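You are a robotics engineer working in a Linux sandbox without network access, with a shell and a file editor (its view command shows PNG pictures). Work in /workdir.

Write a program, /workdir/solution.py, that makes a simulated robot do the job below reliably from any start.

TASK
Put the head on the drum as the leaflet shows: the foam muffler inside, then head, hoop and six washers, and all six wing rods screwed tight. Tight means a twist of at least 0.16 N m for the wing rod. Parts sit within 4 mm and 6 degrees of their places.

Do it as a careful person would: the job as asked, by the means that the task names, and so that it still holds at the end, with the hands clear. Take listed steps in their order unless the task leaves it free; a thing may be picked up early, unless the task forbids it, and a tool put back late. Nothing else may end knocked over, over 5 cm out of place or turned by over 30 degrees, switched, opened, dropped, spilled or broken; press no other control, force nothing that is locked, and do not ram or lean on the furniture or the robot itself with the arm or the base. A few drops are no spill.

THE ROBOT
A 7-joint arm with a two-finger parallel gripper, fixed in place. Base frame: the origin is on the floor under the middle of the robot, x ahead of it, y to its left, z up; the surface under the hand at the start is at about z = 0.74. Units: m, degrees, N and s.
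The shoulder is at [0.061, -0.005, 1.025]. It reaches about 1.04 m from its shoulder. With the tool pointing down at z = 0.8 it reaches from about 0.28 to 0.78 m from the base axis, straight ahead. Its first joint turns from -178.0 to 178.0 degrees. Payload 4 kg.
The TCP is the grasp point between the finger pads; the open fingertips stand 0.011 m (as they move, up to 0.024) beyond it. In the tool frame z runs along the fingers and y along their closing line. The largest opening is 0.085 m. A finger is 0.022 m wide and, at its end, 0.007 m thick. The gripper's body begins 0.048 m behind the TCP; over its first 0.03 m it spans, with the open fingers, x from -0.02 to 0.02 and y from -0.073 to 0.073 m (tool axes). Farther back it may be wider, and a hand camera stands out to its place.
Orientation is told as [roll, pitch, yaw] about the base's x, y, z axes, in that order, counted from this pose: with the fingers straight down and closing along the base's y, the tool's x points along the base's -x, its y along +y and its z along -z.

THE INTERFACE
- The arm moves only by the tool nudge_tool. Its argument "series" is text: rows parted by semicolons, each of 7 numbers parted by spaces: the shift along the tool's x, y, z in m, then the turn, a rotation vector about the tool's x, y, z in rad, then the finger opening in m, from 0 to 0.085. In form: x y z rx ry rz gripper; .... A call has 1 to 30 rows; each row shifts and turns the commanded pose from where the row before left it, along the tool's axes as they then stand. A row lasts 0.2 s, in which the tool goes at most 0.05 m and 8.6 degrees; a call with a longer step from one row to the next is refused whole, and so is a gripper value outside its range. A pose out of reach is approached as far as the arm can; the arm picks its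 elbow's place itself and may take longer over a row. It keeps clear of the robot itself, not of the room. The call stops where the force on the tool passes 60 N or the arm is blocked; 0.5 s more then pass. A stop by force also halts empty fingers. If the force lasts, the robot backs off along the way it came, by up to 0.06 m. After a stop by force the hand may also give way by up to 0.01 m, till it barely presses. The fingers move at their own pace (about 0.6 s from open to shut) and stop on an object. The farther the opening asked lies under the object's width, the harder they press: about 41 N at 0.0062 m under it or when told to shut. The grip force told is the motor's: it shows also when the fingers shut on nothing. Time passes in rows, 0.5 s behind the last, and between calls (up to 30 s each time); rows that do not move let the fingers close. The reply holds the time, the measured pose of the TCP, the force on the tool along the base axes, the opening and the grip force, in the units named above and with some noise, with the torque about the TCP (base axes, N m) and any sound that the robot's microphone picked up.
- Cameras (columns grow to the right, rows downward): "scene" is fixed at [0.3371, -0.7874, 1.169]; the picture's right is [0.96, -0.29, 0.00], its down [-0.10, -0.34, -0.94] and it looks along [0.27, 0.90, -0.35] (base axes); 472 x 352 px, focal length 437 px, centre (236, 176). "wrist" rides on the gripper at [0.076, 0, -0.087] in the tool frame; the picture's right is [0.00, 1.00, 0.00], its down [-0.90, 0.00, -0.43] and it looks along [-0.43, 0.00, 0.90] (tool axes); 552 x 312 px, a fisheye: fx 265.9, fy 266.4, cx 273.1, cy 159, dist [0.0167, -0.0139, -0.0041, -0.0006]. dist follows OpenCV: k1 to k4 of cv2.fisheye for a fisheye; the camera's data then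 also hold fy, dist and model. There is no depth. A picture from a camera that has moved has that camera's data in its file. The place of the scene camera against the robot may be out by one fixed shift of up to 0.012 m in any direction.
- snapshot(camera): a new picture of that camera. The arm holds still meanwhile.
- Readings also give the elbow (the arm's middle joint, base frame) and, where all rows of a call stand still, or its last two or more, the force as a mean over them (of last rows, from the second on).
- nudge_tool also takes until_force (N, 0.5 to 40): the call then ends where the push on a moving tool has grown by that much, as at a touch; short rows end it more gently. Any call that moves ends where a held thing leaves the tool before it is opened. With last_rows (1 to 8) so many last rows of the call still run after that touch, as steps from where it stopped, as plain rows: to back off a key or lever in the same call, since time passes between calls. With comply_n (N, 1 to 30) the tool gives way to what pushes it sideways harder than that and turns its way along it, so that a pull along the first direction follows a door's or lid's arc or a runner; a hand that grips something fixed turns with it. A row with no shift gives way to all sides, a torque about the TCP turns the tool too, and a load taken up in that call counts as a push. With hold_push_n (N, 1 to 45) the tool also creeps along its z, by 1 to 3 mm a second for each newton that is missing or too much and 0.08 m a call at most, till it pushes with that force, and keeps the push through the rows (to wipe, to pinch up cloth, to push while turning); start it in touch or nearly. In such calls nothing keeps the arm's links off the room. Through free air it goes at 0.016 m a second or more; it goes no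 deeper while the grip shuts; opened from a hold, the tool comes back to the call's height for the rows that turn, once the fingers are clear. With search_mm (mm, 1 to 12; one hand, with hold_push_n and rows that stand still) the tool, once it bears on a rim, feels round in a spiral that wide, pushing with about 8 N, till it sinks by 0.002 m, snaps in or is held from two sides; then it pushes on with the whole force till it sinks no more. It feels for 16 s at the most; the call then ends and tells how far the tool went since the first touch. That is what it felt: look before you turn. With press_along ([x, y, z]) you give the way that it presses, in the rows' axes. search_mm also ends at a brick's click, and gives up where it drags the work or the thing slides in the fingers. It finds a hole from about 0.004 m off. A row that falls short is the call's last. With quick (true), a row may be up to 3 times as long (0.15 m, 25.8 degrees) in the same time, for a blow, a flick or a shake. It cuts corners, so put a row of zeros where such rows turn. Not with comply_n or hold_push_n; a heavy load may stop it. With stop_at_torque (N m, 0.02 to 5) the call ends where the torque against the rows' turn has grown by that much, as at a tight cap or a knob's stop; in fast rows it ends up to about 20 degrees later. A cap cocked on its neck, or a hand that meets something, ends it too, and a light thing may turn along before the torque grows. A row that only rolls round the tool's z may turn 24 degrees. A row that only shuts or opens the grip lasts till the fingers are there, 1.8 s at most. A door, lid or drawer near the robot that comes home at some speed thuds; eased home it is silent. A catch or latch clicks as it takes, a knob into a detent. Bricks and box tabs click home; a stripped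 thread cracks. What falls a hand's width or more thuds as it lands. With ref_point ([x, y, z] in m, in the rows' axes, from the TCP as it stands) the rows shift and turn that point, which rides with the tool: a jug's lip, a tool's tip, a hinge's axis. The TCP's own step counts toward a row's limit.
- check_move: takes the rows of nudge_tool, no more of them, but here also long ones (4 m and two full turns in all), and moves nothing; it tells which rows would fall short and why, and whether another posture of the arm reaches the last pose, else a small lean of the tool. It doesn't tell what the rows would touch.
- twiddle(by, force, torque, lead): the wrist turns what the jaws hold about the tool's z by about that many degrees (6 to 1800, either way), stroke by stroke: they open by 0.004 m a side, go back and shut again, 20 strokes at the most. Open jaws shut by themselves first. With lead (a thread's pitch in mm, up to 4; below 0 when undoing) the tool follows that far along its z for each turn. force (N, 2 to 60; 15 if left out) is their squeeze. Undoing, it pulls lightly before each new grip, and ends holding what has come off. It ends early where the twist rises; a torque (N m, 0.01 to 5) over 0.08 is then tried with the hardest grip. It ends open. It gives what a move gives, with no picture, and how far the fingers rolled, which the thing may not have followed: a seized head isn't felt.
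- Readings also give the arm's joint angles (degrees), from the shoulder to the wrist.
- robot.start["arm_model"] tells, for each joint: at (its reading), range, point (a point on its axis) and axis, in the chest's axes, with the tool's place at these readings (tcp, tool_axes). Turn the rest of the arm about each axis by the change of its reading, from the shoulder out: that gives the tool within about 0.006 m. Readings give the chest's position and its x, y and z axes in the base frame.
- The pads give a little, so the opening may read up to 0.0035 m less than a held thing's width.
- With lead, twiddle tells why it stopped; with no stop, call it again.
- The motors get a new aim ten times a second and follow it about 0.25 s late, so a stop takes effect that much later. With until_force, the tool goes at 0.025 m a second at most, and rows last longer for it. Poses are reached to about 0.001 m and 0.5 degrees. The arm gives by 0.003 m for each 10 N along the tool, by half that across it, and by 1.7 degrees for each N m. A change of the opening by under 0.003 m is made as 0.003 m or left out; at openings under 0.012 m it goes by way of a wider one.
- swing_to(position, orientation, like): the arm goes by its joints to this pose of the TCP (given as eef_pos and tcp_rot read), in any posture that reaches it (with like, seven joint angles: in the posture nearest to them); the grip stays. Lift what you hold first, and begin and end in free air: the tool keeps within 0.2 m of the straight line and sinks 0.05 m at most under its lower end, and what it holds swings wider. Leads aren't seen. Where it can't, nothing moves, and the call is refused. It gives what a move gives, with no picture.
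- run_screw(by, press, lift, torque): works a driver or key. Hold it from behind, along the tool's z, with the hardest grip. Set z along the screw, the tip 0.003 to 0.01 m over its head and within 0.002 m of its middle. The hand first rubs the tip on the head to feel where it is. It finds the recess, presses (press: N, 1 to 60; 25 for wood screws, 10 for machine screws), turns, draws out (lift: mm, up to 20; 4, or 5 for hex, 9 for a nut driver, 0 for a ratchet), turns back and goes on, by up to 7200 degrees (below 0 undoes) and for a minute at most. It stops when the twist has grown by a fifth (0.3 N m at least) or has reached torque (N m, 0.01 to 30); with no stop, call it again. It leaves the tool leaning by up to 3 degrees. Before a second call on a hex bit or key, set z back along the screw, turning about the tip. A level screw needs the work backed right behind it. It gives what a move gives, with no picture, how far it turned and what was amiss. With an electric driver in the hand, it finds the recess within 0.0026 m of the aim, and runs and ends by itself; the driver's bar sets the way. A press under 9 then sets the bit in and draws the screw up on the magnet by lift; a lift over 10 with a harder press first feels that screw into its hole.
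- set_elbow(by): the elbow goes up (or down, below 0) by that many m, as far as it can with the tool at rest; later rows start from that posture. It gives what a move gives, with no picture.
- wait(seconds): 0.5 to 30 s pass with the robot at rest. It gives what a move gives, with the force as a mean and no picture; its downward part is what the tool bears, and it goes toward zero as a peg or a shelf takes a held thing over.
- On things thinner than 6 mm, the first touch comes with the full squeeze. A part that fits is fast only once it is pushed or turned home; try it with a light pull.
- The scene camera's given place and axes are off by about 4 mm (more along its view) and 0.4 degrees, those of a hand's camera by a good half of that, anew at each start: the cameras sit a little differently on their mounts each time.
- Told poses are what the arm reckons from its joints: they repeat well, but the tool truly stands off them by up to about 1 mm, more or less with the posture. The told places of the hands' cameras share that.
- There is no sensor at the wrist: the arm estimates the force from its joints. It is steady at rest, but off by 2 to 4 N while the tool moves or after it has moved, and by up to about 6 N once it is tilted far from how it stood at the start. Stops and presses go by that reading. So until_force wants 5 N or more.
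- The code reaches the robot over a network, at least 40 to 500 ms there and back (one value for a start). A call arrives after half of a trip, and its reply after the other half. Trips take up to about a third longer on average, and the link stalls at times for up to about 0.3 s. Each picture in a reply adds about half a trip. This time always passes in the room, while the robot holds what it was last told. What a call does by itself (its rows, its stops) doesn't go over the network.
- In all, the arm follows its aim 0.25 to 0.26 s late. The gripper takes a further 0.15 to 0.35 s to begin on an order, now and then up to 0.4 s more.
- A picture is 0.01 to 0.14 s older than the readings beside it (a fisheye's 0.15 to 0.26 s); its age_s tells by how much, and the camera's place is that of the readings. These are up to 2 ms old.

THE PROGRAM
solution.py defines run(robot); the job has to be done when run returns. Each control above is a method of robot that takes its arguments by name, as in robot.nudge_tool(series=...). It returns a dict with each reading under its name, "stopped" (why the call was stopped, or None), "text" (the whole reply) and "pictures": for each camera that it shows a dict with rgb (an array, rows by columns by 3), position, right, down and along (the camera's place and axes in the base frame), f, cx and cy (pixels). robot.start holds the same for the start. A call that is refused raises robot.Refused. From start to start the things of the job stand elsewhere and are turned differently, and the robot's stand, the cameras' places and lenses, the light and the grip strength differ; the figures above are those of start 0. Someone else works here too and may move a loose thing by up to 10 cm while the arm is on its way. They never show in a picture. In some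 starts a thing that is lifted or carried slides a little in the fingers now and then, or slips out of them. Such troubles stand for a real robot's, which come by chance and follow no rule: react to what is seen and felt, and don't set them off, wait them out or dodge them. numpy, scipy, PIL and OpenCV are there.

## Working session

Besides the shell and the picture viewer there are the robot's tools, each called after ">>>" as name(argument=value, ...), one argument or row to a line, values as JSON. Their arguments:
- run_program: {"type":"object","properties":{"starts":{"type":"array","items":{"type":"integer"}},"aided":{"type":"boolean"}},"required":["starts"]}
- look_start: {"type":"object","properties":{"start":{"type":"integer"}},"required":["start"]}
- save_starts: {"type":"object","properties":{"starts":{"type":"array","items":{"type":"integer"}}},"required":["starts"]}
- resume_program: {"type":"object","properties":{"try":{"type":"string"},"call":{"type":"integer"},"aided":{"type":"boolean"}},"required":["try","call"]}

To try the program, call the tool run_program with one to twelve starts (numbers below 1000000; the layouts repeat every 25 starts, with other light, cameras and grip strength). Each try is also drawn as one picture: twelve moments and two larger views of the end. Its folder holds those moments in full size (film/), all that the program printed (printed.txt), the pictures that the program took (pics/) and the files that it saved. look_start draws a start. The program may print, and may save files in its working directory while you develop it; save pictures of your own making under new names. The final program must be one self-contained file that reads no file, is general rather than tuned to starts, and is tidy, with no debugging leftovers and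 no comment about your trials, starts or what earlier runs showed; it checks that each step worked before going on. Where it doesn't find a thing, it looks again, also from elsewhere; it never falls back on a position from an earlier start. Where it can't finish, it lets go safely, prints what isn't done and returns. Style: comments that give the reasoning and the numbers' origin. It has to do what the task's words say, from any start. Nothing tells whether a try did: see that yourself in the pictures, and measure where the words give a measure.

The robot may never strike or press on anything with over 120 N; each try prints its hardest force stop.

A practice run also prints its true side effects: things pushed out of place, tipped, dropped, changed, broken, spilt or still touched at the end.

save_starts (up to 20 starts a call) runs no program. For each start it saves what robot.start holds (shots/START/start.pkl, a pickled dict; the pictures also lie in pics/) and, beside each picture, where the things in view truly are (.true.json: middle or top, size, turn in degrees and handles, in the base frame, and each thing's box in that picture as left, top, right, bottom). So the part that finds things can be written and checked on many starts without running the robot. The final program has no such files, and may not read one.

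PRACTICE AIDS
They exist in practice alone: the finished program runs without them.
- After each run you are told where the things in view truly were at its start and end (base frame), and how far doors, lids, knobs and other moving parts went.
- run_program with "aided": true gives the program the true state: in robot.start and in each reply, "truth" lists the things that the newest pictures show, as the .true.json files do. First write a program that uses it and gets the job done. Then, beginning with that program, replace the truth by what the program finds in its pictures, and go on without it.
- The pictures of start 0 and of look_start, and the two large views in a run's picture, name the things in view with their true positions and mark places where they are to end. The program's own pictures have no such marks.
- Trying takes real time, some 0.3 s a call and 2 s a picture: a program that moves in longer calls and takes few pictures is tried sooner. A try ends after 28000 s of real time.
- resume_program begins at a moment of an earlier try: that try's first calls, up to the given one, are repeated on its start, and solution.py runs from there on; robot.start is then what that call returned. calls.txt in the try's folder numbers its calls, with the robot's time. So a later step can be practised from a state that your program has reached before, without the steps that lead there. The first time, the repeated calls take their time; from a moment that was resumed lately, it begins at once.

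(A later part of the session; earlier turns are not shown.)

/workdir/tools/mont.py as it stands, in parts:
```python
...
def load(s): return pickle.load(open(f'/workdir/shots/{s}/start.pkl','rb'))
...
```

```bash
cd /workdir
cat > src/a_core.py <<'E'
import numpy as np
import cv2
from scipy import ndimage
from scipy.optimize import least_squares, minimize
from scipy.spatial.transform import Rotation

UP = np.array([0.0, 0.0, 1.0])
DOWN = np.diag([-1.0, 1.0, -1.0])      # tool axes at roll = pitch = yaw = 0


class Failed(Exception):
    """A step could not be done."""


def unit(v):
    v = np.asarray(v, float)
    return v / np.linalg.norm(v)


def turn(axis, degrees):
    return Rotation.from_rotvec(unit(axis) * np.radians(degrees)).as_matrix()


def heading(degrees):
    return np.array([np.cos(np.radians(degrees)), np.sin(np.radians(degrees)), 0.0])


def bearing(v):
    return float(np.degrees(np.arctan2(v[1], v[0])))


def wrap(degrees, period=360.0):
    return (degrees + period / 2) % period - period / 2


def angle(u, v):
    return float(np.degrees(np.arccos(np.clip(unit(u) @ unit(v), -1, 1))))


def at(p, z):
    return np.array([p[0], p[1], z])


def tool(yaw, lean=0.0, roll=0.0):
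    """Tool axes: the fingers lean from straight down toward the heading yaw, and the
    camera (at roll 0) is behind them, looking that way too."""
    return turn(UP, yaw) @ turn([0, 1, 0], -lean) @ DOWN @ turn(UP, roll)


def frame(z, y):
    """Axes with the given z, and a y as near as can be to the given one."""
    z = unit(z)
    x = unit(np.cross(y, z))
    return np.column_stack([x, np.cross(z, x), z])


def tip_reach(opening):
    """How far the fingertips stand beyond the TCP. They swing on parallel links, 57.5 mm long,
    which gives the stated 11 mm when open and 24 mm when shut."""
    return np.sqrt(0.0575 ** 2 - (opening / 2 - 0.0055) ** 2) - 0.033


class Kinematics:
    """The arm's own model, used to choose postures that keep clear of the joint limits."""

    def __init__(self, start):
        model = start["arm_model"]
        chest = np.array(start["chest position"])
        self.zero = np.array(model["at"], float)
        self.limit = np.array(model["range"], float)
        self.points = np.array(model["point"]) + chest
        self.axes = np.array([unit(a) for a in model["axis"]])
        self.cross = np.array([np.cross(np.eye(3), a) for a in self.axes])
        self.tcp = np.array(model["tcp"]) + chest
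        self.tool_axes = Rotation.from_matrix(np.array(model["tool_axes"]).T).as_matrix()

    def forward(self, q):
        """TCP, tool axes, and the place and axis of every joint."""
        R, t = np.eye(3), np.zeros(3)
        points, axes = np.empty((7, 3)), np.empty((7, 3))
        for i, a in enumerate(np.radians(q - self.zero)):
            points[i], axes[i] = R @ self.points[i] + t, R @ self.axes[i]
            K = self.cross[i]
            R = R @ (np.eye(3) + np.sin(a) * K + (1 - np.cos(a)) * K @ K)
            t = points[i] - R @ self.points[i]
        return R @ self.tcp + t, R @ self.tool_axes, points, axes

    def solve(self, p, R, q, steps=40):
        """Damped least squares from q, with the elbow's swivel (joint 3) nearly held."""
        q = np.array(q, float)
        weight = np.array([1, 1, 0.05, 1, 1, 1, 1])
        for _ in range(steps):
            here, axes_now, points, axes = self.forward(q)
            error = np.r_[p - here, 0.3 * Rotation.from_matrix(R @ axes_now.T).as_rotvec()]
            size = np.linalg.norm(error)
            if size < 3e-4:
                return q
            J = np.vstack([np.cross(axes, here - points).T, 0.3 * axes.T]) * weight
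            step = weight * (J.T @ np.linalg.solve(J @ J.T + 2e-4 * np.eye(6), error))
            q += np.degrees(step * min(1.0, 0.5 / np.abs(step).max()))
        return None

    def margin(self, q):
        """Degrees left to the nearest joint limit; a nearly straight elbow counts as one."""
        return min(np.min(q - self.limit[:, 0]), np.min(self.limit[:, 1] - q), q[3] - 12)

    def postures(self, p, R):
        """Elbow-up postures that reach the pose, with either bend of the wrist."""
        wrist = p - 0.31 * R[:, 2]
        found = []
        for swivel in (0, 25, -25, 55, -55):
            seed = [bearing(wrist - self.points[0]) + 0.5 * swivel, 40, swivel, 80, 0, 0, 0]
            q = self.aim_wrist(wrist, R, np.array(seed, float))
            q = None if q is None else self.solve(p, R, q)
            if q is None:
                continue
            for flip in (0, 1):
                other = wrap(q + flip * np.array([0, 0, 0, 0, 180, -2 * q[5], 180]))
                other = self.solve(p, R, other)
                if other is not None and self.margin(wrap(other)) > 0:
                    found.append(wrap(other))
        return found

    def aim_wrist(self, wrist, R, q):
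        """A first guess: joints 1, 2 and 4 bring the wrist there, 5 to 7 give the orientation."""
        for _ in range(15):
            _, _, points, axes = self.forward(q)
            error = wrist - points[5]
            if np.linalg.norm(error) < 0.004:
                break
            J = np.cross(axes[[0, 1, 3]], points[5] - points[[0, 1, 3]]).T
            step = J.T @ np.linalg.solve(J @ J.T + 1e-3 * np.eye(3), error)
            q[[0, 1, 3]] += np.degrees(step * min(1.0, 0.4 / np.abs(step).max()))
        else:
            if np.linalg.norm(error) > 0.02:
                return None
        _, straight, _, axes = self.forward(q)
        basis = frame(axes[4], axes[5])
        a, b, c = Rotation.from_matrix(basis.T @ R @ straight.T @ basis).as_euler("ZYZ", degrees=True)
        q[4:] = a, b, c * np.sign(axes[4] @ axes[6])
        return q
E
cat > /tmp/t.py <<'E'
exec(open('/workdir/src/a_core.py').read())
import pickle,time
np.set_printoptions(precision=3,suppress=True,linewidth=150)
for s in (0,6,13):
    d=pickle.load(open(f'/workdir/shots/{s}/start.pkl','rb'))
    K=Kinematics(d)
    print(K.forward(np.array([13.4,48.8,14.4,72.,-12.6,60.4,-87.5]))[:2])
print(K.forward(np.zeros(7)))
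for p,R in [([0.6,0.1,0.85],tool(90)),([0.6,0.1,0.85],tool(0)),([0.75,0.1,0.9],tool(180)),([0.55,0.3,0.82],tool(0,90,180)),([0.55,0.3,0.82],tool(0,65,180)),([0.68,0.27,0.79],tool(60,60,90))]:
    t=time.time(); ps=K.postures(np.array(p),R); print(p,time.time()-t)
    for q in ps: print('   ',q.round(),round(K.margin(q)))
E
python3 /tmp/t.py
```

```text
(array([0.645, 0.065, 0.836]), array([[ 0.001, -1.   ,  0.005],
       [-1.   , -0.001,  0.003],
       [-0.003, -0.005, -1.   ]]))
(array([0.645, 0.065, 0.836]), array([[ 0.001, -1.   ,  0.005],
       [-1.   , -0.001,  0.003],
       [-0.003, -0.005, -1.   ]]))
(array([0.645, 0.065, 0.836]), array([[ 0.001, -1.   ,  0.005],
       [-1.   , -0.001,  0.003],
       [-0.003, -0.005, -1.   ]]))
(array([0.06 , 0.001, 2.069]), array([[-1., -0., -0.],
       [ 0., -1., -0.],
       [-0., -0.,  1.]]), array([[ 0.06 ,  0.   ,  0.896],
       [ 0.06 , -0.005,  1.025],
       [ 0.06 , -0.012,  1.235],
       [ 0.06 , -0.005,  1.446],
       [ 0.06 ,  0.001,  1.654],
       [ 0.06 ,  0.001,  1.76 ],
       [ 0.06 ,  0.001,  1.927]]), array([[ 0.,  0.,  1.],
       [-0.,  1.,  0.],
       [-0.,  0., -1.],
       [-0.,  1.,  0.],
       [ 0.,  0., -1.],
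       [ 0.,  1.,  0.],
       [ 0.,  0., -1.]]))
[0.6, 0.1, 0.85] 0.013633012771606445
    [  10.   43.    0.   80.   -0.   57. -100.] 60
    [ 24.  44.  25.  81. -20.  59. -85.] 58
    [ 24.  44.  25.  81. 160. -59.  95.] 15
    [  -3.   46.  -25.   80.   21.   59. -116.] 58
    [  -3.   46.  -25.   80. -159.  -59.   64.] 16
    [ 39.  52.  55.  82. -44.  69. -68.] 48
    [ 39.  52.  55.  82. 136. -69. 112.] 39
    [ -16.   55.  -55.   79.   46.   69. -133.] 42
    [ -16.   55.  -55.   79. -134.  -69.   47.] 41
[0.6, 0.1, 0.85] 0.011028766632080078
    [ 10.  43.   0.  80.  -0.  57. 170.] 5
    [ 24.  44.  25.  81. 160. -59.   5.] 15
    [ -3.  46. -25.  80.  21.  59. 154.] 21
    [  -3.   46.  -25.   80. -159.  -59.  -26.] 16
    [  39.   52.   55.   82.  -44.   69. -158.] 17
    [ 39.  52.  55.  82. 136. -69.  22.] 39
    [-16.  55. -55.  79.  46.  69. 137.] 38
    [ -16.   55.  -55.   79. -134.  -69.  -43.] 41
[0.75, 0.1, 0.9] 0.014217615127563477
    [ 8. 66.  0. 23. -0. 92. -8.] 11
    [ 13.  66.  25.  23. -23.  93.  -3.] 11
    [  4.  67. -25.  22.  23.  93. -13.] 10
    [   4.   67.  -25.   22. -157.  -93.  167.] 8
    [ 17.  68.  55.  24. -50.  97.   2.] 12
    [  1.  71. -55.  21.  51.  96. -18.] 9
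    [   1.   71.  -55.   21. -129.  -96.  162.] 9
[0.55, 0.3, 0.82] 0.013780593872070312
    [ 59.  76.   0. 115. 121.  95. 171.] 4
    [ 59.  76.   0. 115. -59. -95.  -9.] 22
    [ 79.  79.  25. 116. 112.  71. 159.] 16
    [ 79.  79.  25. 116. -68. -71. -21.] 29
    [101.  97.  55. 116. 109.  35. 143.] 29
    [101.  97.  55. 116. -71. -35. -37.] 29
[0.55, 0.3, 0.82] 0.012999534606933594
    [ 55.  55.   0. 121. -56. -63.   3.] 24
    [ 73.  58.  25. 122. 127.  46. 169.] 6
    [ 73.  58.  25. 122. -53. -46. -11.] 23
    [  37.   59.  -25.  120.  126.   80. -164.] 11
    [ 37.  59. -25. 120. -54. -80.  16.] 25
    [ 92.  71.  55. 122. 152.  25. 130.] 23
    [ 92.  71.  55. 122. -28. -25. -50.] 23
    [  18.   75.  -55.  120.  136.  104. -144.] 13
    [  18.   75.  -55.  120.  -44. -105.   36.] 12
[0.68, 0.27, 0.79] 0.015970230102539062
    [   4.   60.   -0.   97. -110.   49. -115.] 48
    [  4.  60.  -0.  97.  70. -49.  65.] 48
    [  20.   62.   25.   98. -117.   67. -124.] 47
    [ 20.  62.  25.  98.  63. -67.  56.] 47
    [ -11.   64.  -25.   96. -104.   31. -106.] 49
    [-11.  64. -25.  96.  76. -31.  73.] 49
    [  37.   74.   55.   98. -130.   89. -139.] 28
    [ 37.  74.  55.  98.  50. -88.  41.] 29
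    [ -27.   77.  -55.   96. -114.    5.  -78.] 49
    [-27.  77. -55.  96.  66.  -5. 102.] 49
```

```bash
cd /workdir; cat > src/b_arm.py <<'E'


class Arm:
    """Moves the tool to poses given in the base frame."""

    def __init__(self, robot):
        self.robot = robot
        self.kin = Kinematics(robot.start)
        self.read(robot.start)
        self.grip = min(self.opening, 0.085)
        self.rebase()

    def read(self, reply):
        self.reply = reply
        self.p = np.array(reply["eef_pos"], float)
        self.R = Rotation.from_euler("xyz", reply["tcp_rot"], degrees=True).as_matrix() @ DOWN
        self.q = np.array(reply["joint angles"], float)
        self.force = np.array(reply["wrist_force"], float)
        self.opening = reply["opening"]
        self.stopped = reply["stopped"]
        return reply

    def rebase(self):
        """Rows count from the commanded pose, which is not told: take the measured one for it."""
        self.aim_p, self.aim_R = self.p, self.R

    def send(self, rows, **options):
        for i in range(0, len(rows), 30):
            series = "; ".join(" ".join("%.6f" % x for x in row) for row in rows[i:i + 30])
            self.read(self.robot.nudge_tool(series=series, **options))
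            if self.stopped:
                break

    def follow(self, poses, step=0.045, twist=8.0, **options):
        """Goes through the poses in straight legs; True if nothing stopped it."""
        rows, p0, R0 = [], self.aim_p, self.aim_R
        for p, R in poses:
            shift, spin = p - p0, Rotation.from_matrix(R0.T @ R).as_rotvec()
            n = int(np.ceil(max(np.linalg.norm(shift) / step, np.degrees(np.linalg.norm(spin)) / twist, 1)))
            for i in range(n):
                axes = R0 @ Rotation.from_rotvec(spin * i / n).as_matrix()
                rows.append([*(axes.T @ shift / n), *(spin / n), self.grip])
            p0, R0 = np.array(p, float), R
        self.send(rows, **options)
        self.aim_p, self.aim_R = p0, R0
        if self.stopped:
            self.rebase()
        return not self.stopped

    def move(self, p, R=None, **options):
        return self.follow([(np.array(p, float), self.aim_R if R is None else R)], **options)

    def shift(self, by, **options):
        return self.move(self.aim_p + by, **options)

    def settle(self, p=None, R=None, within=0.0003):
        """In free air: takes out what is left of the pose error."""
        p = self.aim_p if p is None else p
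        R = self.aim_R if R is None else R
        for _ in range(4):
            self.rest()
            off = np.degrees(Rotation.from_matrix(self.R.T @ R).magnitude())
            if np.linalg.norm(self.p - p) < within and off < 0.3:
                break
            self.rebase()
            self.move(p, R, step=0.01)
        self.aim_p, self.aim_R = np.array(p, float), R

    def rest(self, seconds=0.5):
        self.read(self.robot.wait(seconds=seconds))

    def set_grip(self, opening):
        self.grip = float(np.clip(opening, 0, 0.085))
        self.send([[0, 0, 0, 0, 0, 0, self.grip]])
        return self.opening

    def swing(self, p, R, q):
        rpy = Rotation.from_matrix(R @ DOWN.T).as_euler("xyz", degrees=True)
        self.read(self.robot.swing_to(position=[float(x) for x in p], orientation=[float(x) for x in rpy],
                                      like=[float(x) for x in q]))
        self.aim_p, self.aim_R = np.array(p, float), R
E
cat > exp/dev.py <<'E'

import pickle
np.set_printoptions(precision=4, suppress=True, linewidth=160)
def st(a,tag=''):
    print(tag,'p',a.p,'err',((a.p-a.aim_p)*1000).round(1),'rot %.2f'%np.degrees(Rotation.from_matrix(a.R.T@a.aim_R).magnitude()),'F',a.force,'T',a.reply.get('ft_torque'),'op',a.opening,a.reply['grasp_force'],'q',a.q.round(),'t',a.reply['clock'], ('STOP '+a.stopped[:70]) if a.stopped else '', a.reply.get('sound',''))
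NS=[0]
def snap(a,name='w',cam='wrist',show=()):
    rep=a.robot.snapshot(camera=cam); pic=rep['pictures'][cam]; NS[0]+=1
    pickle.dump(dict(pic=pic,p=np.array(rep['eef_pos']),rot=rep['tcp_rot'],truth=rep.get('truth'),opening=rep['opening']),open('shot_%03d_%s.pkl'%(NS[0],name),'wb'))
    cv2.imwrite('shot_%03d_%s.png'%(NS[0],name),pic['rgb'][:,:,::-1])
    for t in rep.get('truth',[]):
        if any(n in t['name'] for n in show): print('   T',t['name'],t['centre'],t.get('yaw'),t.get('tilt'),t.get('foot_top_z'))
    return rep
def best(a,p,R):
    ps=a.kin.postures(np.array(p,float),R)
    return max(ps,key=lambda q:min(a.kin.margin(q),35)-0.15*abs(q[2])-0.02*np.abs(q-a.q).max())
def sw(a,p,R):
    q=best(a,p,R); a.swing(np.array(p,float),R,q); st(a,'swing %s'%q.round())
def go(a,p,R,h=0.98):
    p=np.array(p,float)
    if a.aim_p[2]<h-0.01: a.move(at(a.aim_p,h))
    q=best(a,p,R); q2=a.kin.solve(at(p,h),R,q)
    a.swing(at(p,h),R,q if q2 is None else q2); st(a,'swing %s'%q.round()); a.move(p,R); st(a,'  down')
E
cat > exp/e4.py <<'E'
def run(robot):
    a=Arm(robot)
    for yaw in (0,90,180,270):
        go(a,[0.60,-0.2,0.86],tool(yaw)); a.settle(); st(a,'settled'); snap(a,'cal')
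    go(a,[0.60,-0.2,0.86],tool(180,-30)); a.settle(); st(a,'settled'); snap(a,'cal')
    # washer and hoop side
    go(a,[0.53,-0.2,0.79],tool(0,60,180)); a.settle(); snap(a,'washer')
    go(a,[0.585,-0.23,0.80],tool(0,60,180)); a.settle(); snap(a,'hoop')
    go(a,[0.63,-0.21,0.80],tool(0,0)); a.settle(); snap(a,'ear')
    go(a,[0.66,0.065,0.86],tool(0,0)); a.settle(); snap(a,'lug')
    go(a,[0.665,0.25,0.80],tool(60,60,90)); a.settle(); snap(a,'head')
    go(a,[0.655,0.232,0.785],tool(60,68,-90)); a.settle(); snap(a,'head')
    go(a,[0.59,0.24,0.82],tool(90,50,0)); a.settle(); snap(a,'rack')
    go(a,[0.50,0.30,0.785],tool(90,0,0)); a.settle(); snap(a,'rod')
    go(a,[0.48,0.32,0.785],tool(180,0,0)); a.settle(); snap(a,'rod')
    go(a,[0.50,0.33,0.785],tool(270,20,0)); a.settle(); snap(a,'rod')
    a.move(at(a.p,0.95))
E
cat src/a_core.py src/b_arm.py exp/dev.py exp/e4.py > solution.py
```

```text
(no output)
```

>>> run_program(
  starts=[0],
  aided=true,
)

```text
start 0: the program crashed; ended at 11 s after 11 calls; force stops 0; side effects: none; picture: runs/007_start0/film.png
truly, at the start (base frame, m): drum head middle [0.73, 0.36, 0.794], turned -90.0 degrees; foam muffler middle [0.507, -0.07, 0.77], turned 41.0 degrees; sleeve washer middle [0.566, -0.115, 0.773], turned -90.0 degrees; drum hoop middle [0.733, -0.23, 0.769], turned -90.0 degrees; sleeve washer middle [0.566, -0.16, 0.773], turned -90.0 degrees; sleeve washer middle [0.566, -0.25, 0.773], turned -90.0 degrees; sleeve washer middle [0.566, -0.205, 0.773], turned -90.0 degrees; sleeve washer middle [0.566, -0.295, 0.773], turned -90.0 degrees; sleeve washer middle [0.566, -0.34, 0.773], turned -90.0 degrees; wing rod middle [0.507, 0.319, 0.747], turned -74.0 degrees; wing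 rod middle [0.488, 0.46, 0.747], turned 39.0 degrees; wing rod middle [0.46, 0.469, 0.75], turned 120.0 degrees; wing rod middle [0.527, 0.202, 0.748], turned 19.0 degrees; wing rod middle [0.543, 0.356, 0.772], turned -91.0 degrees; wing rod middle [0.566, 0.282, 0.79], turned 0.0 degrees; drum shell middle [0.743, 0.065, 0.791], turned -90.0 degrees
truly, at the end (base frame, m): drum head middle [0.73, 0.36, 0.794], turned -90.0 degrees; foam muffler middle [0.507, -0.07, 0.77], turned 41.0 degrees; sleeve washer middle [0.566, -0.115, 0.773], turned -90.0 degrees; drum hoop middle [0.733, -0.23, 0.769], turned -90.0 degrees; sleeve washer middle [0.566, -0.16, 0.773], turned -90.0 degrees; sleeve washer middle [0.566, -0.25, 0.773], turned -90.0 degrees; sleeve washer middle [0.566, -0.205, 0.773], turned -90.0 degrees; sleeve washer middle [0.566, -0.295, 0.773], turned -90.0 degrees; sleeve washer middle [0.566, -0.34, 0.773], turned -90.0 degrees; wing rod middle [0.507, 0.319, 0.747], turned -74.0 degrees; wing rod middle [0.488, 0.46, 0.747], turned 39.0 degrees; wing rod middle [0.46, 0.469, 0.75], turned 120.0 degrees; wing rod middle [0.527, 0.202, 0.748], turned 19.0 degrees; wing rod middle [0.543, 0.356, 0.772], turned -91.0 degrees; wing rod middle [0.566, 0.282, 0.79], turned 0.0 degrees; drum shell middle [0.743, 0.065, 0.791], turned -90.0 degrees
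swing [   6.   54.   55.   75.  -44.   73. -130.] p [ 0.6001 -0.2003  0.9797] err [ 0.1 -0.3 -0.3] rot 0.24 F [-0.2  0.2  0. ] T [-0.2, -0.11, 0.03] op 0.0851 0.1 q [   3.   46.   54.   63.  -36.   86. -137.] t 2.0  
  down p [ 0.5992 -0.2002  0.8599] err [-0.8 -0.2 -0.1] rot 0.24 F [-1.1 -0.1 -0.9] T [0.06, -0.22, -0.12] op 0.0851 0.0 q [   4.   53.   50.   75.  -41.   71. -132.] t 3.2  
settled p [ 0.6006 -0.2003  0.8595] err [ 0.6 -0.3 -0.5] rot 0.37 F [-0.7  0.1 -0.4] T [-0.02, -0.21, -0.11] op 0.0851 0.1 q [   4.   53.   50.   74.  -40.   72. -132.] t 10.8  
Traceback (most recent call last):
  File "solution.py", line 249, in run
    go(a,[0.60,-0.2,0.86],tool(yaw)); a.settle(); st(a,'settled'); snap(a,'cal')
                                                                   ~~~~^^^^^^^^^
  File "solution.py", line 231, in snap
    pickle.dump(dict(pic=pic,p=np.array(rep['eef_pos']),rot=rep['tcp_rot'],truth=rep.get('truth'),opening=rep['opening']),open('shot_%03d_%s.pkl'%(NS[0],name),'wb'))
                                        ~~~^^^^^^^^^^^
KeyError: 'eef_pos'
```

```bash
cd /workdir; cat runs/007_start0/printed.txt | cut -c1-220
```

```text
swing [   6.   54.   55.   75.  -44.   73. -130.] p [ 0.6001 -0.2003  0.9797] err [ 0.1 -0.3 -0.3] rot 0.24 F [-0.2  0.2  0. ] T [-0.2, -0.11, 0.03] op 0.0851 0.1 q [   3.   46.   54.   63.  -36.   86. -137.] t 2.0  
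  down p [ 0.5992 -0.2002  0.8599] err [-0.8 -0.2 -0.1] rot 0.24 F [-1.1 -0.1 -0.9] T [0.06, -0.22, -0.12] op 0.0851 0.0 q [   4.   53.   50.   75.  -41.   71. -132.] t 3.2  
settled p [ 0.6006 -0.2003  0.8595] err [ 0.6 -0.3 -0.5] rot 0.37 F [-0.7  0.1 -0.4] T [-0.02, -0.21, -0.11] op 0.0851 0.1 q [   4.   53.   50.   74.  -40.   72. -132.] t 10.8  
Traceback (most recent call last):
  File "solution.py", line 249, in run
    go(a,[0.60,-0.2,0.86],tool(yaw)); a.settle(); st(a,'settled'); snap(a,'cal')
                                                                   ~~~~^^^^^^^^^
  File "solution.py", line 231, in snap
    pickle.dump(dict(pic=pic,p=np.array(rep['eef_pos']),rot=rep['tcp_rot'],truth=rep.get('truth'),opening=rep['opening']),open('shot_%03d_%s.pkl'%(NS[0],name),'wb'))
                                        ~~~^^^^^^^^^^^
KeyError: 'eef_pos'
```

```bash
cd /workdir; sed -i "s/p=np.array(rep\['eef_pos'\]),rot=rep\['tcp_rot'\],truth=rep.get('truth'),opening=rep\['opening'\]/p=a.p,R=a.R,q=a.q,truth=rep.get('truth'),opening=a.opening/" exp/dev.py; cat > exp/e5.py <<'E'
def s2(a,tag):
    rv=np.degrees(Rotation.from_matrix(a.R@a.aim_R.T).as_rotvec())
    print('%-10s'%tag,'err',((a.p-a.aim_p)*1000).round(1),'rot',rv.round(1),'F',a.force,'t',a.reply['clock'])
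def run(robot):
    a=Arm(robot)
    go(a,[0.65,0.05,0.90],tool(150))
    for i in range(5): a.rest(1); s2(a,'wait')
    for ax in range(2):
        for sg in (1,-1):
            for i in range(6):
                a.shift(np.eye(3)[ax]*sg*0.0003); s2(a,'ax%d %d'%(ax,sg))
    for i in range(3):
        a.shift(UP*0.02); s2(a,'up')
        a.shift(-UP*0.02); s2(a,'down')
        a.shift(UP*0.02); s2(a,'up')
        a.shift(-UP*0.02,step=0.002); s2(a,'down slow')
    for i in range(5):
        a.shift(-UP*0.002); s2(a,'down2')
    a.send([[0]*6+[a.grip]]*5); s2(a,'still')
E
cat src/a_core.py src/b_arm.py exp/dev.py exp/e5.py > solution.py
```

```text
(no output)
```

>>> run_program(
  starts=[2],
)

```text
start 2: the program ran to its end; ended at 56 s after 49 calls; force stops 0; side effects: none; picture: runs/008_start2/film.png
truly, at the start (base frame, m): drum head middle [0.68, 0.36, 0.794], turned -90.0 degrees; foam muffler middle [0.503, -0.045, 0.784], turned -100.0 degrees; sleeve washer middle [0.516, -0.115, 0.773], turned -90.0 degrees; drum hoop middle [0.683, -0.23, 0.769], turned -90.0 degrees; sleeve washer middle [0.516, -0.16, 0.773], turned -90.0 degrees; sleeve washer middle [0.516, -0.25, 0.773], turned -90.0 degrees; sleeve washer middle [0.516, -0.205, 0.773], turned -90.0 degrees; sleeve washer middle [0.516, -0.295, 0.773], turned -90.0 degrees; sleeve washer middle [0.516, -0.34, 0.773], turned -90.0 degrees; wing rod middle [0.453, 0.299, 0.747], turned -34.0 degrees; wing rod middle [0.457, 0.411, 0.747], turned -77.0 degrees; wing rod middle [0.482, 0.448, 0.758], turned -90.0 degrees; wing rod middle [0.495, 0.218, 0.761], turned 5.0 degrees; wing rod middle [0.442, 0.501, 0.747], turned -59.0 degrees
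truly, at the end (base frame, m): drum head middle [0.68, 0.36, 0.794], turned -90.0 degrees; foam muffler middle [0.503, -0.045, 0.784], turned -100.0 degrees; sleeve washer middle [0.516, -0.115, 0.773], turned -90.0 degrees; drum hoop middle [0.683, -0.23, 0.769], turned -90.0 degrees; sleeve washer middle [0.516, -0.16, 0.773], turned -90.0 degrees; sleeve washer middle [0.516, -0.25, 0.773], turned -90.0 degrees; sleeve washer middle [0.516, -0.205, 0.773], turned -90.0 degrees; sleeve washer middle [0.516, -0.295, 0.773], turned -90.0 degrees; sleeve washer middle [0.516, -0.34, 0.773], turned -90.0 degrees; wing rod middle [0.453, 0.299, 0.747], turned -34.0 degrees; wing rod middle [0.457, 0.411, 0.747], turned -77.0 degrees; wing rod middle [0.482, 0.448, 0.758], turned -90.0 degrees; wing rod middle [0.495, 0.218, 0.761], turned 5.0 degrees; wing rod middle [0.442, 0.501, 0.747], turned -59.0 degrees; drum shell middle [0.693, 0.065, 0.791], turned -90.0 degrees; drum work board middle [0.658, 0.065, 0.769], turned -90.0 degrees
x0 -1     err [ 0.4 -0.2  0.3] rot [ 0.   0.1 -0. ] F [-0.1 -0.9  0.1] t 26.2
ax0 -1     err [ 0.7 -0.2  0.2] rot [ 0.   0.1 -0. ] F [-0.2 -0.9  0.4] t 27.0
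ax1 1      err [ 0.7 -0.5  0.3] rot [ 0.   0.1 -0. ] F [ 0.  -0.9  0.2] t 27.8
ax1 1      err [ 0.7 -0.8  0.3] rot [ 0.   0.1 -0. ] F [-0.2 -0.9  0.3] t 28.5
ax1 1      err [-0.2  0.5 -0.1] rot [ 0.   0.1 -0. ] F [-0.2 -1.2  0.5] t 29.2
ax1 1      err [-0.1 -0.   0. ] rot [ 0.   0.1 -0. ] F [ 0.  -1.3  0.4] t 30.0
ax1 1      err [-0.1 -0.3 -0.1] rot [ 0.   0.1 -0. ] F [-0.2 -1.4  0.5] t 30.8
ax1 1      err [0.3 0.7 0.2] rot [ 0.   0.1 -0. ] F [-0.3 -2.1  0.3] t 31.5
ax1 -1     err [0.2 0.8 0. ] rot [ 0.   0.1 -0. ] F [-0.3 -2.1  0.3] t 32.3
ax1 -1     err [ 0.  -0.1  0. ] rot [ 0.   0.1 -0. ] F [-0.5 -2.1  0.4] t 33.0
ax1 -1     err [0.1 0.3 0.1] rot [ 0.   0.1 -0. ] F [-0.6 -2.   0.7] t 33.8
ax1 -1     err [0.  0.6 0. ] rot [ 0.   0.1 -0. ] F [-0.6 -2.1  0.5] t 34.5
ax1 -1     err [-0.6 -0.2  0.1] rot [ 0.   0.1 -0. ] F [-0.5 -1.7  0.6] t 35.3
ax1 -1     err [-0.4  0.2  0.3] rot [ 0.   0.1 -0. ] F [-0.3 -1.8  0.5] t 36.0
up         err [-0.1  0.1  0.1] rot [ 0.   0.1 -0. ] F [ 1.   0.1 -1.4] t 36.8
down       err [ 0.   0.1 -0.3] rot [ 0.   0.1 -0. ] F [0.7 0.7 1.4] t 37.5
up         err [-0.4 -0.1 -0.2] rot [ 0.   0.1 -0. ] F [ 0.4  0.3 -1.9] t 38.3
down slow  err [0.  0.1 0. ] rot [0.1 0.2 0. ] F [-1.3 -0.5 -0.8] t 41.0
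up         err [-0.3  0.   0.3] rot [ 0.   0.1 -0. ] F [-0.6 -1.6 -0.5] t 41.8
down       err [ 0.  -0.1  0.5] rot [ 0.   0.1 -0. ] F [-0.6  0.7  1. ] t 42.5
up         err [-0.7 -0.2  0.2] rot [ 0.   0.1 -0. ] F [-1.3  0.   0. ] t 43.3
down slow  err [-0.2  0.2  0.4] rot [ 0.   0.1 -0. ] F [0.3 0.3 0.8] t 46.0
up         err [ 0.3 -0.4  0.2] rot [ 0.   0.1 -0. ] F [-0.5 -2.7  0.6] t 46.8
down       err [ 0.5 -0.4  0.7] rot [ 0.   0.1 -0. ] F [-0.7 -0.8  1.6] t 47.6
up         err [-0.7 -0.1  0.7] rot [ 0.   0.1 -0. ] F [-0.3 -0.2 -0.3] t 48.3
down slow  err [-0.2 -0.1  0.3] rot [0.1 0.2 0. ] F [-0.9 -1.8  1.8] t 51.0
down2      err [-0.2 -0.1  0. ] rot [ 0.   0.1 -0. ] F [-1.  -2.1  1.8] t 51.8
down2      err [-0.1 -0.1  0.9] rot [ 0.   0.1 -0. ] F [-1.  -1.6  1.7] t 52.6
down2      err [ 0.  -0.2  0.6] rot [ 0.   0.1 -0. ] F [-0.3 -1.1  1.8] t 53.3
down2      err [ 0.1 -0.2  0.6] rot [ 0.   0.1 -0. ] F [ 0.2 -0.9  1.7] t 54.1
down2      err [ 0.1 -0.4  0.6] rot [ 0.   0.1 -0. ] F [-0.1 -1.3  1.7] t 54.8
still      err [ 0.1 -0.4  0.7] rot [ 0.   0.1 -0. ] F [-0.2 -1.3  1.8] t 56.4
```

```bash
cd /workdir; cat runs/008_start2/printed.txt | cut -c1-120
```

```text
swing [  5.  45.   0.  66.   0.  69. -35.] p [0.6498 0.0503 0.9799] err [-0.2  0.3 -0.1] rot 0.10 F [-0.4 -0.1  0.6] T [
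  down p [0.6496 0.0497 0.8992] err [-0.4 -0.3 -0.8] rot 0.20 F [-0.6 -1.1  0.1] T [0.23, -0.1, -0.13] op 0.0853 0.1 q [
wait       err [-0.1  0.  -0.4] rot [ 0.   0.1 -0. ] F [-0.6 -1.1  0.2] t 11.6
wait       err [-0.1  0.  -0.4] rot [ 0.   0.1 -0. ] F [-0.5 -1.2  0.4] t 13.2
wait       err [-0.1  0.  -0.4] rot [ 0.   0.1 -0. ] F [-0.6 -1.3  0.5] t 14.7
wait       err [-0.1  0.  -0.4] rot [ 0.   0.1 -0. ] F [-0.6 -1.2  0.3] t 16.3
wait       err [-0.1  0.  -0.4] rot [ 0.   0.1 -0. ] F [-0.7 -1.1  0.2] t 17.8
ax0 1      err [-0.4  0.  -0.4] rot [ 0.   0.1 -0. ] F [-0.8 -1.2  0.4] t 18.6
ax0 1      err [ 0.3 -0.5  0. ] rot [ 0.   0.1 -0. ] F [-0.9 -1.2 -0.1] t 19.3
ax0 1      err [-0.2 -0.4 -0.2] rot [ 0.   0.1 -0. ] F [-0.9 -1.3 -0.2] t 20.1
ax0 1      err [-0.4 -0.4 -0.1] rot [ 0.   0.1 -0. ] F [-0.9 -1.1  0. ] t 20.8
ax0 1      err [ 0.  -1.  -0.1] rot [ 0.   0.1 -0. ] F [-0.6 -0.7 -0.1] t 21.6
ax0 1      err [-0.4 -0.8  0.2] rot [ 0.   0.1 -0. ] F [-0.4 -0.6 -0.5] t 22.3
ax0 -1     err [-0.1 -0.8  0.2] rot [ 0.   0.1 -0. ] F [-0.6 -0.8 -0.5] t 23.1
ax0 -1     err [ 0.2 -0.8  0.1] rot [ 0.   0.1 -0. ] F [-0.6 -1.1 -0.3] t 24.0
ax0 -1     err [ 0.5 -0.8  0.2] rot [ 0.   0.1 -0. ] F [-0.5 -0.9 -0.1] t 24.7
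ax0 -1     err [ 0.  -0.1  0.2] rot [ 0.   0.1 -0. ] F [-0.1 -0.7  0.4] t 25.5
ax0 -1     err [ 0.4 -0.2  0.3] rot [ 0.   0.1 -0. ] F [-0.1 -0.9  0.1] t 26.2
ax0 -1     err [ 0.7 -0.2  0.2] rot [ 0.   0.1 -0. ] F [-0.2 -0.9  0.4] t 27.0
ax1 1      err [ 0.7 -0.5  0.3] rot [ 0.   0.1 -0. ] F [ 0.  -0.9  0.2] t 27.8
ax1 1      err [ 0.7 -0.8  0.3] rot [ 0.   0.1 -0. ] F [-0.2 -0.9  0.3] t 28.5
ax1 1      err [-0.2  0.5 -0.1] rot [ 0.   0.1 -0. ] F [-0.2 -1.2  0.5] t 29.2
ax1 1      err [-0.1 -0.   0. ] rot [ 0.   0.1 -0. ] F [ 0.  -1.3  0.4] t 30.0
ax1 1      err [-0.1 -0.3 -0.1] rot [ 0.   0.1 -0. ] F [-0.2 -1.4  0.5] t 30.8
ax1 1      err [0.3 0.7 0.2] rot [ 0.   0.1 -0. ] F [-0.3 -2.1  0.3] t 31.5
ax1 -1     err [0.2 0.8 0. ] rot [ 0.   0.1 -0. ] F [-0.3 -2.1  0.3] t 32.3
ax1 -1     err [ 0.  -0.1  0. ] rot [ 0.   0.1 -0. ] F [-0.5 -2.1  0.4] t 33.0
ax1 -1     err [0.1 0.3 0.1] rot [ 0.   0.1 -0. ] F [-0.6 -2.   0.7] t 33.8
ax1 -1     err [0.  0.6 0. ] rot [ 0.   0.1 -0. ] F [-0.6 -2.1  0.5] t 34.5
ax1 -1     err [-0.6 -0.2  0.1] rot [ 0.   0.1 -0. ] F [-0.5 -1.7  0.6] t 35.3
ax1 -1     err [-0.4  0.2  0.3] rot [ 0.   0.1 -0. ] F [-0.3 -1.8  0.5] t 36.0
up         err [-0.1  0.1  0.1] rot [ 0.   0.1 -0. ] F [ 1.   0.1 -1.4] t 36.8
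down       err [ 0.   0.1 -0.3] rot [ 0.   0.1 -0. ] F [0.7 0.7 1.4] t 37.5
up         err [-0.4 -0.1 -0.2] rot [ 0.   0.1 -0. ] F [ 0.4  0.3 -1.9] t 38.3
down slow  err [0.  0.1 0. ] rot [0.1 0.2 0. ] F [-1.3 -0.5 -0.8] t 41.0
up         err [-0.3  0.   0.3] rot [ 0.   0.1 -0. ] F [-0.6 -1.6 -0.5] t 41.8
down       err [ 0.  -0.1  0.5] rot [ 0.   0.1 -0. ] F [-0.6  0.7  1. ] t 42.5
up         err [-0.7 -0.2  0.2] rot [ 0.   0.1 -0. ] F [-1.3  0.   0. ] t 43.3
down slow  err [-0.2  0.2  0.4] rot [ 0.   0.1 -0. ] F [0.3 0.3 0.8] t 46.0
up         err [ 0.3 -0.4  0.2] rot [ 0.   0.1 -0. ] F [-0.5 -2.7  0.6] t 46.8
down       err [ 0.5 -0.4  0.7] rot [ 0.   0.1 -0. ] F [-0.7 -0.8  1.6] t 47.6
up         err [-0.7 -0.1  0.7] rot [ 0.   0.1 -0. ] F [-0.3 -0.2 -0.3] t 48.3
down slow  err [-0.2 -0.1  0.3] rot [0.1 0.2 0. ] F [-0.9 -1.8  1.8] t 51.0
down2      err [-0.2 -0.1  0. ] rot [ 0.   0.1 -0. ] F [-1.  -2.1  1.8] t 51.8
down2      err [-0.1 -0.1  0.9] rot [ 0.   0.1 -0. ] F [-1.  -1.6  1.7] t 52.6
down2      err [ 0.  -0.2  0.6] rot [ 0.   0.1 -0. ] F [-0.3 -1.1  1.8] t 53.3
down2      err [ 0.1 -0.2  0.6] rot [ 0.   0.1 -0. ] F [ 0.2 -0.9  1.7] t 54.1
down2      err [ 0.1 -0.4  0.6] rot [ 0.   0.1 -0. ] F [-0.1 -1.3  1.7] t 54.8
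still      err [ 0.1 -0.4  0.7] rot [ 0.   0.1 -0. ] F [-0.2 -1.3  1.8] t 56.4
```

```bash
cd /workdir; sed -i 's/a.settle(); //g' exp/e4.py; cat src/a_core.py src/b_arm.py exp/dev.py exp/e4.py > solution.py
```

```text
(no output)
```

>>> run_program(
  starts=[0,25],
  aided=true,
)

```text
start 0: the program ran to its end; ended at 121 s after 60 calls; force stops 1, the hardest at 60 N; side effects: none; picture: runs/009_start0/film.png
truly, at the start (base frame, m): drum head middle [0.73, 0.36, 0.794], turned -90.0 degrees; foam muffler middle [0.507, -0.07, 0.77], turned 41.0 degrees; sleeve washer middle [0.566, -0.115, 0.773], turned -90.0 degrees; drum hoop middle [0.733, -0.23, 0.769], turned -90.0 degrees; sleeve washer middle [0.566, -0.16, 0.773], turned -90.0 degrees; sleeve washer middle [0.566, -0.25, 0.773], turned -90.0 degrees; sleeve washer middle [0.566, -0.205, 0.773], turned -90.0 degrees; sleeve washer middle [0.566, -0.295, 0.773], turned -90.0 degrees; sleeve washer middle [0.566, -0.34, 0.773], turned -90.0 degrees; wing rod middle [0.507, 0.319, 0.747], turned -74.0 degrees; wing rod middle [0.488, 0.46, 0.747], turned 39.0 degrees; wing rod middle [0.46, 0.469, 0.75], turned 120.0 degrees; wing rod middle [0.527, 0.202, 0.748], turned 19.0 degrees; wing rod middle [0.543, 0.356, 0.772], turned -91.0 degrees; wing rod middle [0.566, 0.282, 0.79], turned 0.0 degrees; drum shell middle [0.743, 0.065, 0.791], turned -90.0 degrees
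truly, at the end (base frame, m): drum head middle [0.73, 0.36, 0.794], turned -90.0 degrees; foam muffler middle [0.507, -0.07, 0.77], turned 41.0 degrees; sleeve washer middle [0.566, -0.115, 0.773], turned -90.0 degrees; drum hoop middle [0.733, -0.23, 0.769], turned -90.0 degrees; sleeve washer middle [0.566, -0.16, 0.773], turned -90.0 degrees; sleeve washer middle [0.566, -0.25, 0.773], turned -90.0 degrees; sleeve washer middle [0.566, -0.205, 0.773], turned -90.0 degrees; sleeve washer middle [0.566, -0.295, 0.773], turned -90.0 degrees; sleeve washer middle [0.566, -0.34, 0.773], turned -90.0 degrees; wing rod middle [0.507, 0.319, 0.747], turned -74.0 degrees; wing rod middle [0.488, 0.46, 0.747], turned 39.0 degrees; wing rod middle [0.46, 0.469, 0.75], turned 120.0 degrees; wing rod middle [0.527, 0.202, 0.748], turned 19.0 degrees; wing rod middle [0.543, 0.361, 0.772], turned -89.0 degrees; wing rod middle [0.566, 0.282, 0.79], turned 0.0 degrees; purple towel middle [0.536, 0.622, 0.761], its own corners [[0.524, 0.538, 0.744], [0.46, 0.608, 0.745], [0.437, 0.758, 0.719], [0.713, 0.68, 0.748]], 35% lying open
0.0 q [ 27.  50.  54.  55. 141. -90.  15.] t 58.4  
  down p [0.6603 0.0647 0.8602] err [ 0.3 -0.3  0.2] rot 0.17 F [-0.4 -0.2  0.8] T [0.0, -0.06, -0.06] op 0.0851 0.2 q [ 28.  56.  52.  67. 138. -75.  20.] t 59.6  
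swing [  2.  58.  -0. 101.  72. -51.  66.] p [0.6657 0.2501 0.9801] err [0.7 0.1 0.1] rot 0.17 F [-3.3 -2.2  0.8] T [-0.01, -0.37, -0.22] op 0.0851 0.0 q [  1.  37.  -1.  99.  92. -47.  36.] t 65.0  
  down p [0.6654 0.2494 0.8008] err [ 0.4 -0.6  0.8] rot 0.22 F [-3.2 -2.2  5.6] T [-0.25, -0.01, -0.15] op 0.0851 0.0 q [ -0.  58.  -3. 100.  73. -48.  67.] t 66.5  
swing [  -2.   64.   -0.  102.   68.  -62. -103.] p [0.6551 0.2322 0.9805] err [0.1 0.2 0.5] rot 0.24 F [-2.3 -1.7  1.1] T [-0.1, -0.19, -0.06] op 0.0851 0.1 q [  -3.   39.   -2.  104.   82.  -55. -129.] t 77.9  
  down p [0.6573 0.2317 0.8055] err [ 2.3 -0.3 20.5] rot 2.11 F [-6.5 -3.2 34.6] T [-1.95, 1.48, -0.3] op 0.0832 0.0 q [  -3.   60.   -2.  103.   69.  -58. -106.] t 79.5  
swing [  0.  54.   0.  89. -63.  59. -44.] p [0.5897 0.24   0.9799] err [-0.3  0.  -0.1] rot 0.26 F [-1.9 -0.5  1.1] T [-0.1, -0.47, -0.22] op 0.0851 0.0 q [ -0.  39.  -1.  84. -54.  69. -64.] t 91.2  
  down p [0.5902 0.2405 0.8207] err [0.2 0.5 0.7] rot 0.33 F [-1.2 -1.3  2.4] T [-0.01, -0.28, -0.27] op 0.0851 0.0 q [ -2.  54.  -4.  89. -60.  57. -46.] t 92.6  
swing [  34.   47.   -0.   87.   -0.   46. -124.] p [0.5002 0.3005 0.9809] err [0.2 0.5 0.9] rot 0.10 F [ 0.3  0.3 -1.3] T [0.16, 0.2, -0.01] op 0.0851 0.0 q [  35.   33.    2.   73.   -1.   74. -123.] t 98.2  
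  down p [0.5005 0.3002 0.7972] err [0. 0. 0.] rot 0.00 F [0.2 0.5 0.2] T [-0.2, -0.1, -0.1] op 0.0851 0.1 q [  35.   46.    1.   86.   -1.   48. -123.] t 100.0 STOP stopped in row 5: the force on the tool passed its limit at 60 N (the  
swing [ 37.  46.   0.  88.  -0.  45. -37.] p [0.4801 0.3199 0.9793] err [ 0.1 -0.1 -0.7] rot 0.22 F [ 0.4  0.6 -0.5] T [-0.26, 0.02, 0.01] op 0.0851 0.0 q [ 37.  33.  -1.  74.   1.  74. -38.] t 107.6  
  down p [0.4799 0.3203 0.7853] err [-0.1  0.3  0.3] rot 0.20 F [0.2 0.5 0. ] T [-0.1, 0.13, -0.09] op 0.0851 0.1 q [ 37.  46.  -1.  88.   1.  46. -38.] t 110.0  
swing [45. 58.  0. 65. 15. 72. 39.] p [0.5002 0.3298 0.979 ] err [ 0.2 -0.2 -1. ] rot 0.14 F [-0.4  0.2 -1.3] T [-0.14, -0.01, -0.11] op 0.0851 0.0 q [44. 47. -2. 51. 15. 96. 45.] t 117.6  
  down p [0.5055 0.3293 0.796 ] err [ 5.5 -0.7 11. ] rot 2.05 F [ 0.4 -4.6 18. ] T [-0.15, -0.93, -0.16] op 0.0864 3.3 q [45. 56.  0. 66. 16. 71. 38.] t 119.2

start 25: the program ran to its end; ended at 118 s after 60 calls; force stops 1, the hardest at 60 N; side effects: none; picture: runs/009_start25/film.png
truly, at the start (base frame, m): drum head middle [0.73, 0.36, 0.794], turned -90.0 degrees; foam muffler middle [0.507, -0.07, 0.77], turned 41.0 degrees; sleeve washer middle [0.566, -0.115, 0.773], turned -90.0 degrees; drum hoop middle [0.733, -0.23, 0.769], turned -90.0 degrees; sleeve washer middle [0.566, -0.16, 0.773], turned -90.0 degrees; sleeve washer middle [0.566, -0.25, 0.773], turned -90.0 degrees; sleeve washer middle [0.566, -0.205, 0.773], turned -90.0 degrees; sleeve washer middle [0.566, -0.295, 0.773], turned -90.0 degrees; sleeve washer middle [0.566, -0.34, 0.773], turned -90.0 degrees; wing rod middle [0.506, 0.319, 0.747], turned -73.0 degrees; wing rod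 middle [0.488, 0.46, 0.747], turned 39.0 degrees; wing rod middle [0.46, 0.469, 0.75], turned 120.0 degrees; wing rod middle [0.527, 0.203, 0.748], turned 19.0 degrees; wing rod middle [0.543, 0.356, 0.772], turned -91.0 degrees; wing rod middle [0.566, 0.282, 0.79], turned 0.0 degrees; drum shell middle [0.743, 0.065, 0.791], turned -90.0 degrees
truly, at the end (base frame, m): drum head middle [0.73, 0.36, 0.794], turned -90.0 degrees; foam muffler middle [0.507, -0.07, 0.77], turned 41.0 degrees; sleeve washer middle [0.566, -0.115, 0.773], turned -90.0 degrees; drum hoop middle [0.733, -0.23, 0.769], turned -90.0 degrees; sleeve washer middle [0.566, -0.16, 0.773], turned -90.0 degrees; sleeve washer middle [0.566, -0.25, 0.773], turned -90.0 degrees; sleeve washer middle [0.566, -0.205, 0.773], turned -90.0 degrees; sleeve washer middle [0.566, -0.295, 0.773], turned -90.0 degrees; sleeve washer middle [0.566, -0.34, 0.773], turned -90.0 degrees; wing rod middle [0.506, 0.319, 0.747], turned -75.0 degrees; wing rod middle [0.488, 0.46, 0.747], turned 39.0 degrees; wing rod middle [0.46, 0.469, 0.75], turned 120.0 degrees; wing rod middle [0.527, 0.203, 0.748], turned 19.0 degrees; wing rod middle [0.501, 0.387, 0.747], turned 150.0 degrees; wing rod middle [0.566, 0.282, 0.79], turned 0.0 degrees; purple towel middle [0.536, 0.623, 0.761], its own corners [[0.523, 0.538, 0.744], [0.46, 0.608, 0.745], [0.437, 0.758, 0.719], [0.712, 0.68, 0.748]], 35% lying open
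0851 0.0 q [ 27.  50.  55.  55. 141. -90.  15.] t 59.4  
  down p [0.6606 0.0647 0.86  ] err [ 0.6 -0.3  0. ] rot 0.24 F [-1.3 -1.5 -0.1] T [0.29, -0.17, 0.07] op 0.0851 0.1 q [ 29.  56.  52.  67. 137. -75.  20.] t 60.6  
swing [  2.  58.  -0. 101.  72. -51.  66.] p [0.6653 0.2501 0.9795] err [ 0.3  0.1 -0.5] rot 0.14 F [ 0.6 -1.1 -2.3] T [0.3, -0.1, 0.26] op 0.0851 0.1 q [  2.  37.  -1.  99.  92. -47.  36.] t 66.0  
  down p [0.6662 0.2488 0.8005] err [ 1.2 -1.2  0.5] rot 0.24 F [-1.9 -0.1  3. ] T [-0.02, -0.23, 0.03] op 0.0858 0.1 q [ -0.  58.  -3. 100.  73. -48.  67.] t 67.5  
swing [  -2.   64.   -0.  102.   68.  -62. -103.] p [0.6554 0.2318 0.9794] err [ 0.4 -0.2 -0.6] rot 0.25 F [-2.1  1.2 -3.3] T [0.48, -0.26, -0.35] op 0.0851 0.0 q [  -4.   40.   -3.  104.   82.  -55. -128.] t 78.2  
  down p [0.6582 0.2312 0.8055] err [ 3.2 -0.8 20.5] rot 2.35 F [-6.5 -3.4 33.7] T [-1.77, 1.59, -0.15] op 0.0833 0.1 q [  -2.   60.   -1.  103.   68.  -58. -105.] t 79.8  
swing [  0.  54.   0.  89. -63.  59. -44.] p [0.5899 0.2397 0.9803] err [-0.1 -0.3  0.3] rot 0.10 F [-0.8 -1.6 -2.4] T [0.4, -0.04, -0.11] op 0.0851 0.1 q [ -0.  39.  -1.  84. -54.  69. -64.] t 90.8  
  down p [0.5901 0.2403 0.8198] err [ 0.1  0.3 -0.2] rot 0.10 F [ 0.  -2.  -0.7] T [0.29, 0.09, 0.0] op 0.0851 0.0 q [ -2.  54.  -4.  89. -60.  56. -46.] t 92.2  
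swing [  34.   47.   -0.   87.   -0.   46. -124.] p [0.5    0.2999 0.9801] err [ 0.  -0.1  0.1] rot 0.30 F [ 0.7 -2.3 -0.5] T [0.36, 0.0, -0.1] op 0.0851 0.1 q [  35.   33.    2.   73.   -2.   74. -123.] t 97.5  
  down p [0.5045 0.3008 0.7944] err [4.5 0.8 9.4] rot 1.70 F [ 0.6 -2.7 15.4] T [-0.22, -0.88, 0.21] op 0.0868 2.7 q [  36.   46.    2.   88.   -1.   45. -124.] t 99.3  
swing [ 37.  46.  -0.  88.  -0.  45. -37.] p [0.4801 0.32   0.98  ] err [0.1 0.  0. ] rot 0.32 F [-0.9 -1.  -0.8] T [0.18, -0.39, -0.02] op 0.0851 0.1 q [ 37.  33.  -1.  74.   1.  74. -38.] t 106.2  
  down p [0.4806 0.3203 0.7846] err [ 0.6  0.3 -0.4] rot 0.10 F [-0.6 -0.6  1. ] T [-0.06, -0.2, 0.2] op 0.0851 0.1 q [ 37.  46.  -1.  88.   1.  45. -38.] t 107.8  
swing [45. 58.  0. 65. 15. 72. 39.] p [0.5004 0.3295 0.98  ] err [ 0.4 -0.5  0. ] rot 0.10 F [0.7 0.5 2. ] T [0.0, 0.14, 0.01] op 0.0851 0.1 q [44. 47. -2. 50. 16. 97. 44.] t 114.6  
  down p [0.5018 0.3307 0.7988] err [0. 0. 0.] rot 0.00 F [-0.9  2.4  4.3] T [-0.03, -0.17, 0.06] op 0.0858 0.7 q [45. 57. -0. 65. 16. 73. 38.] t 116.4 STOP stopped in row 5: the force on the tool passed its limit at 60 N (the
```

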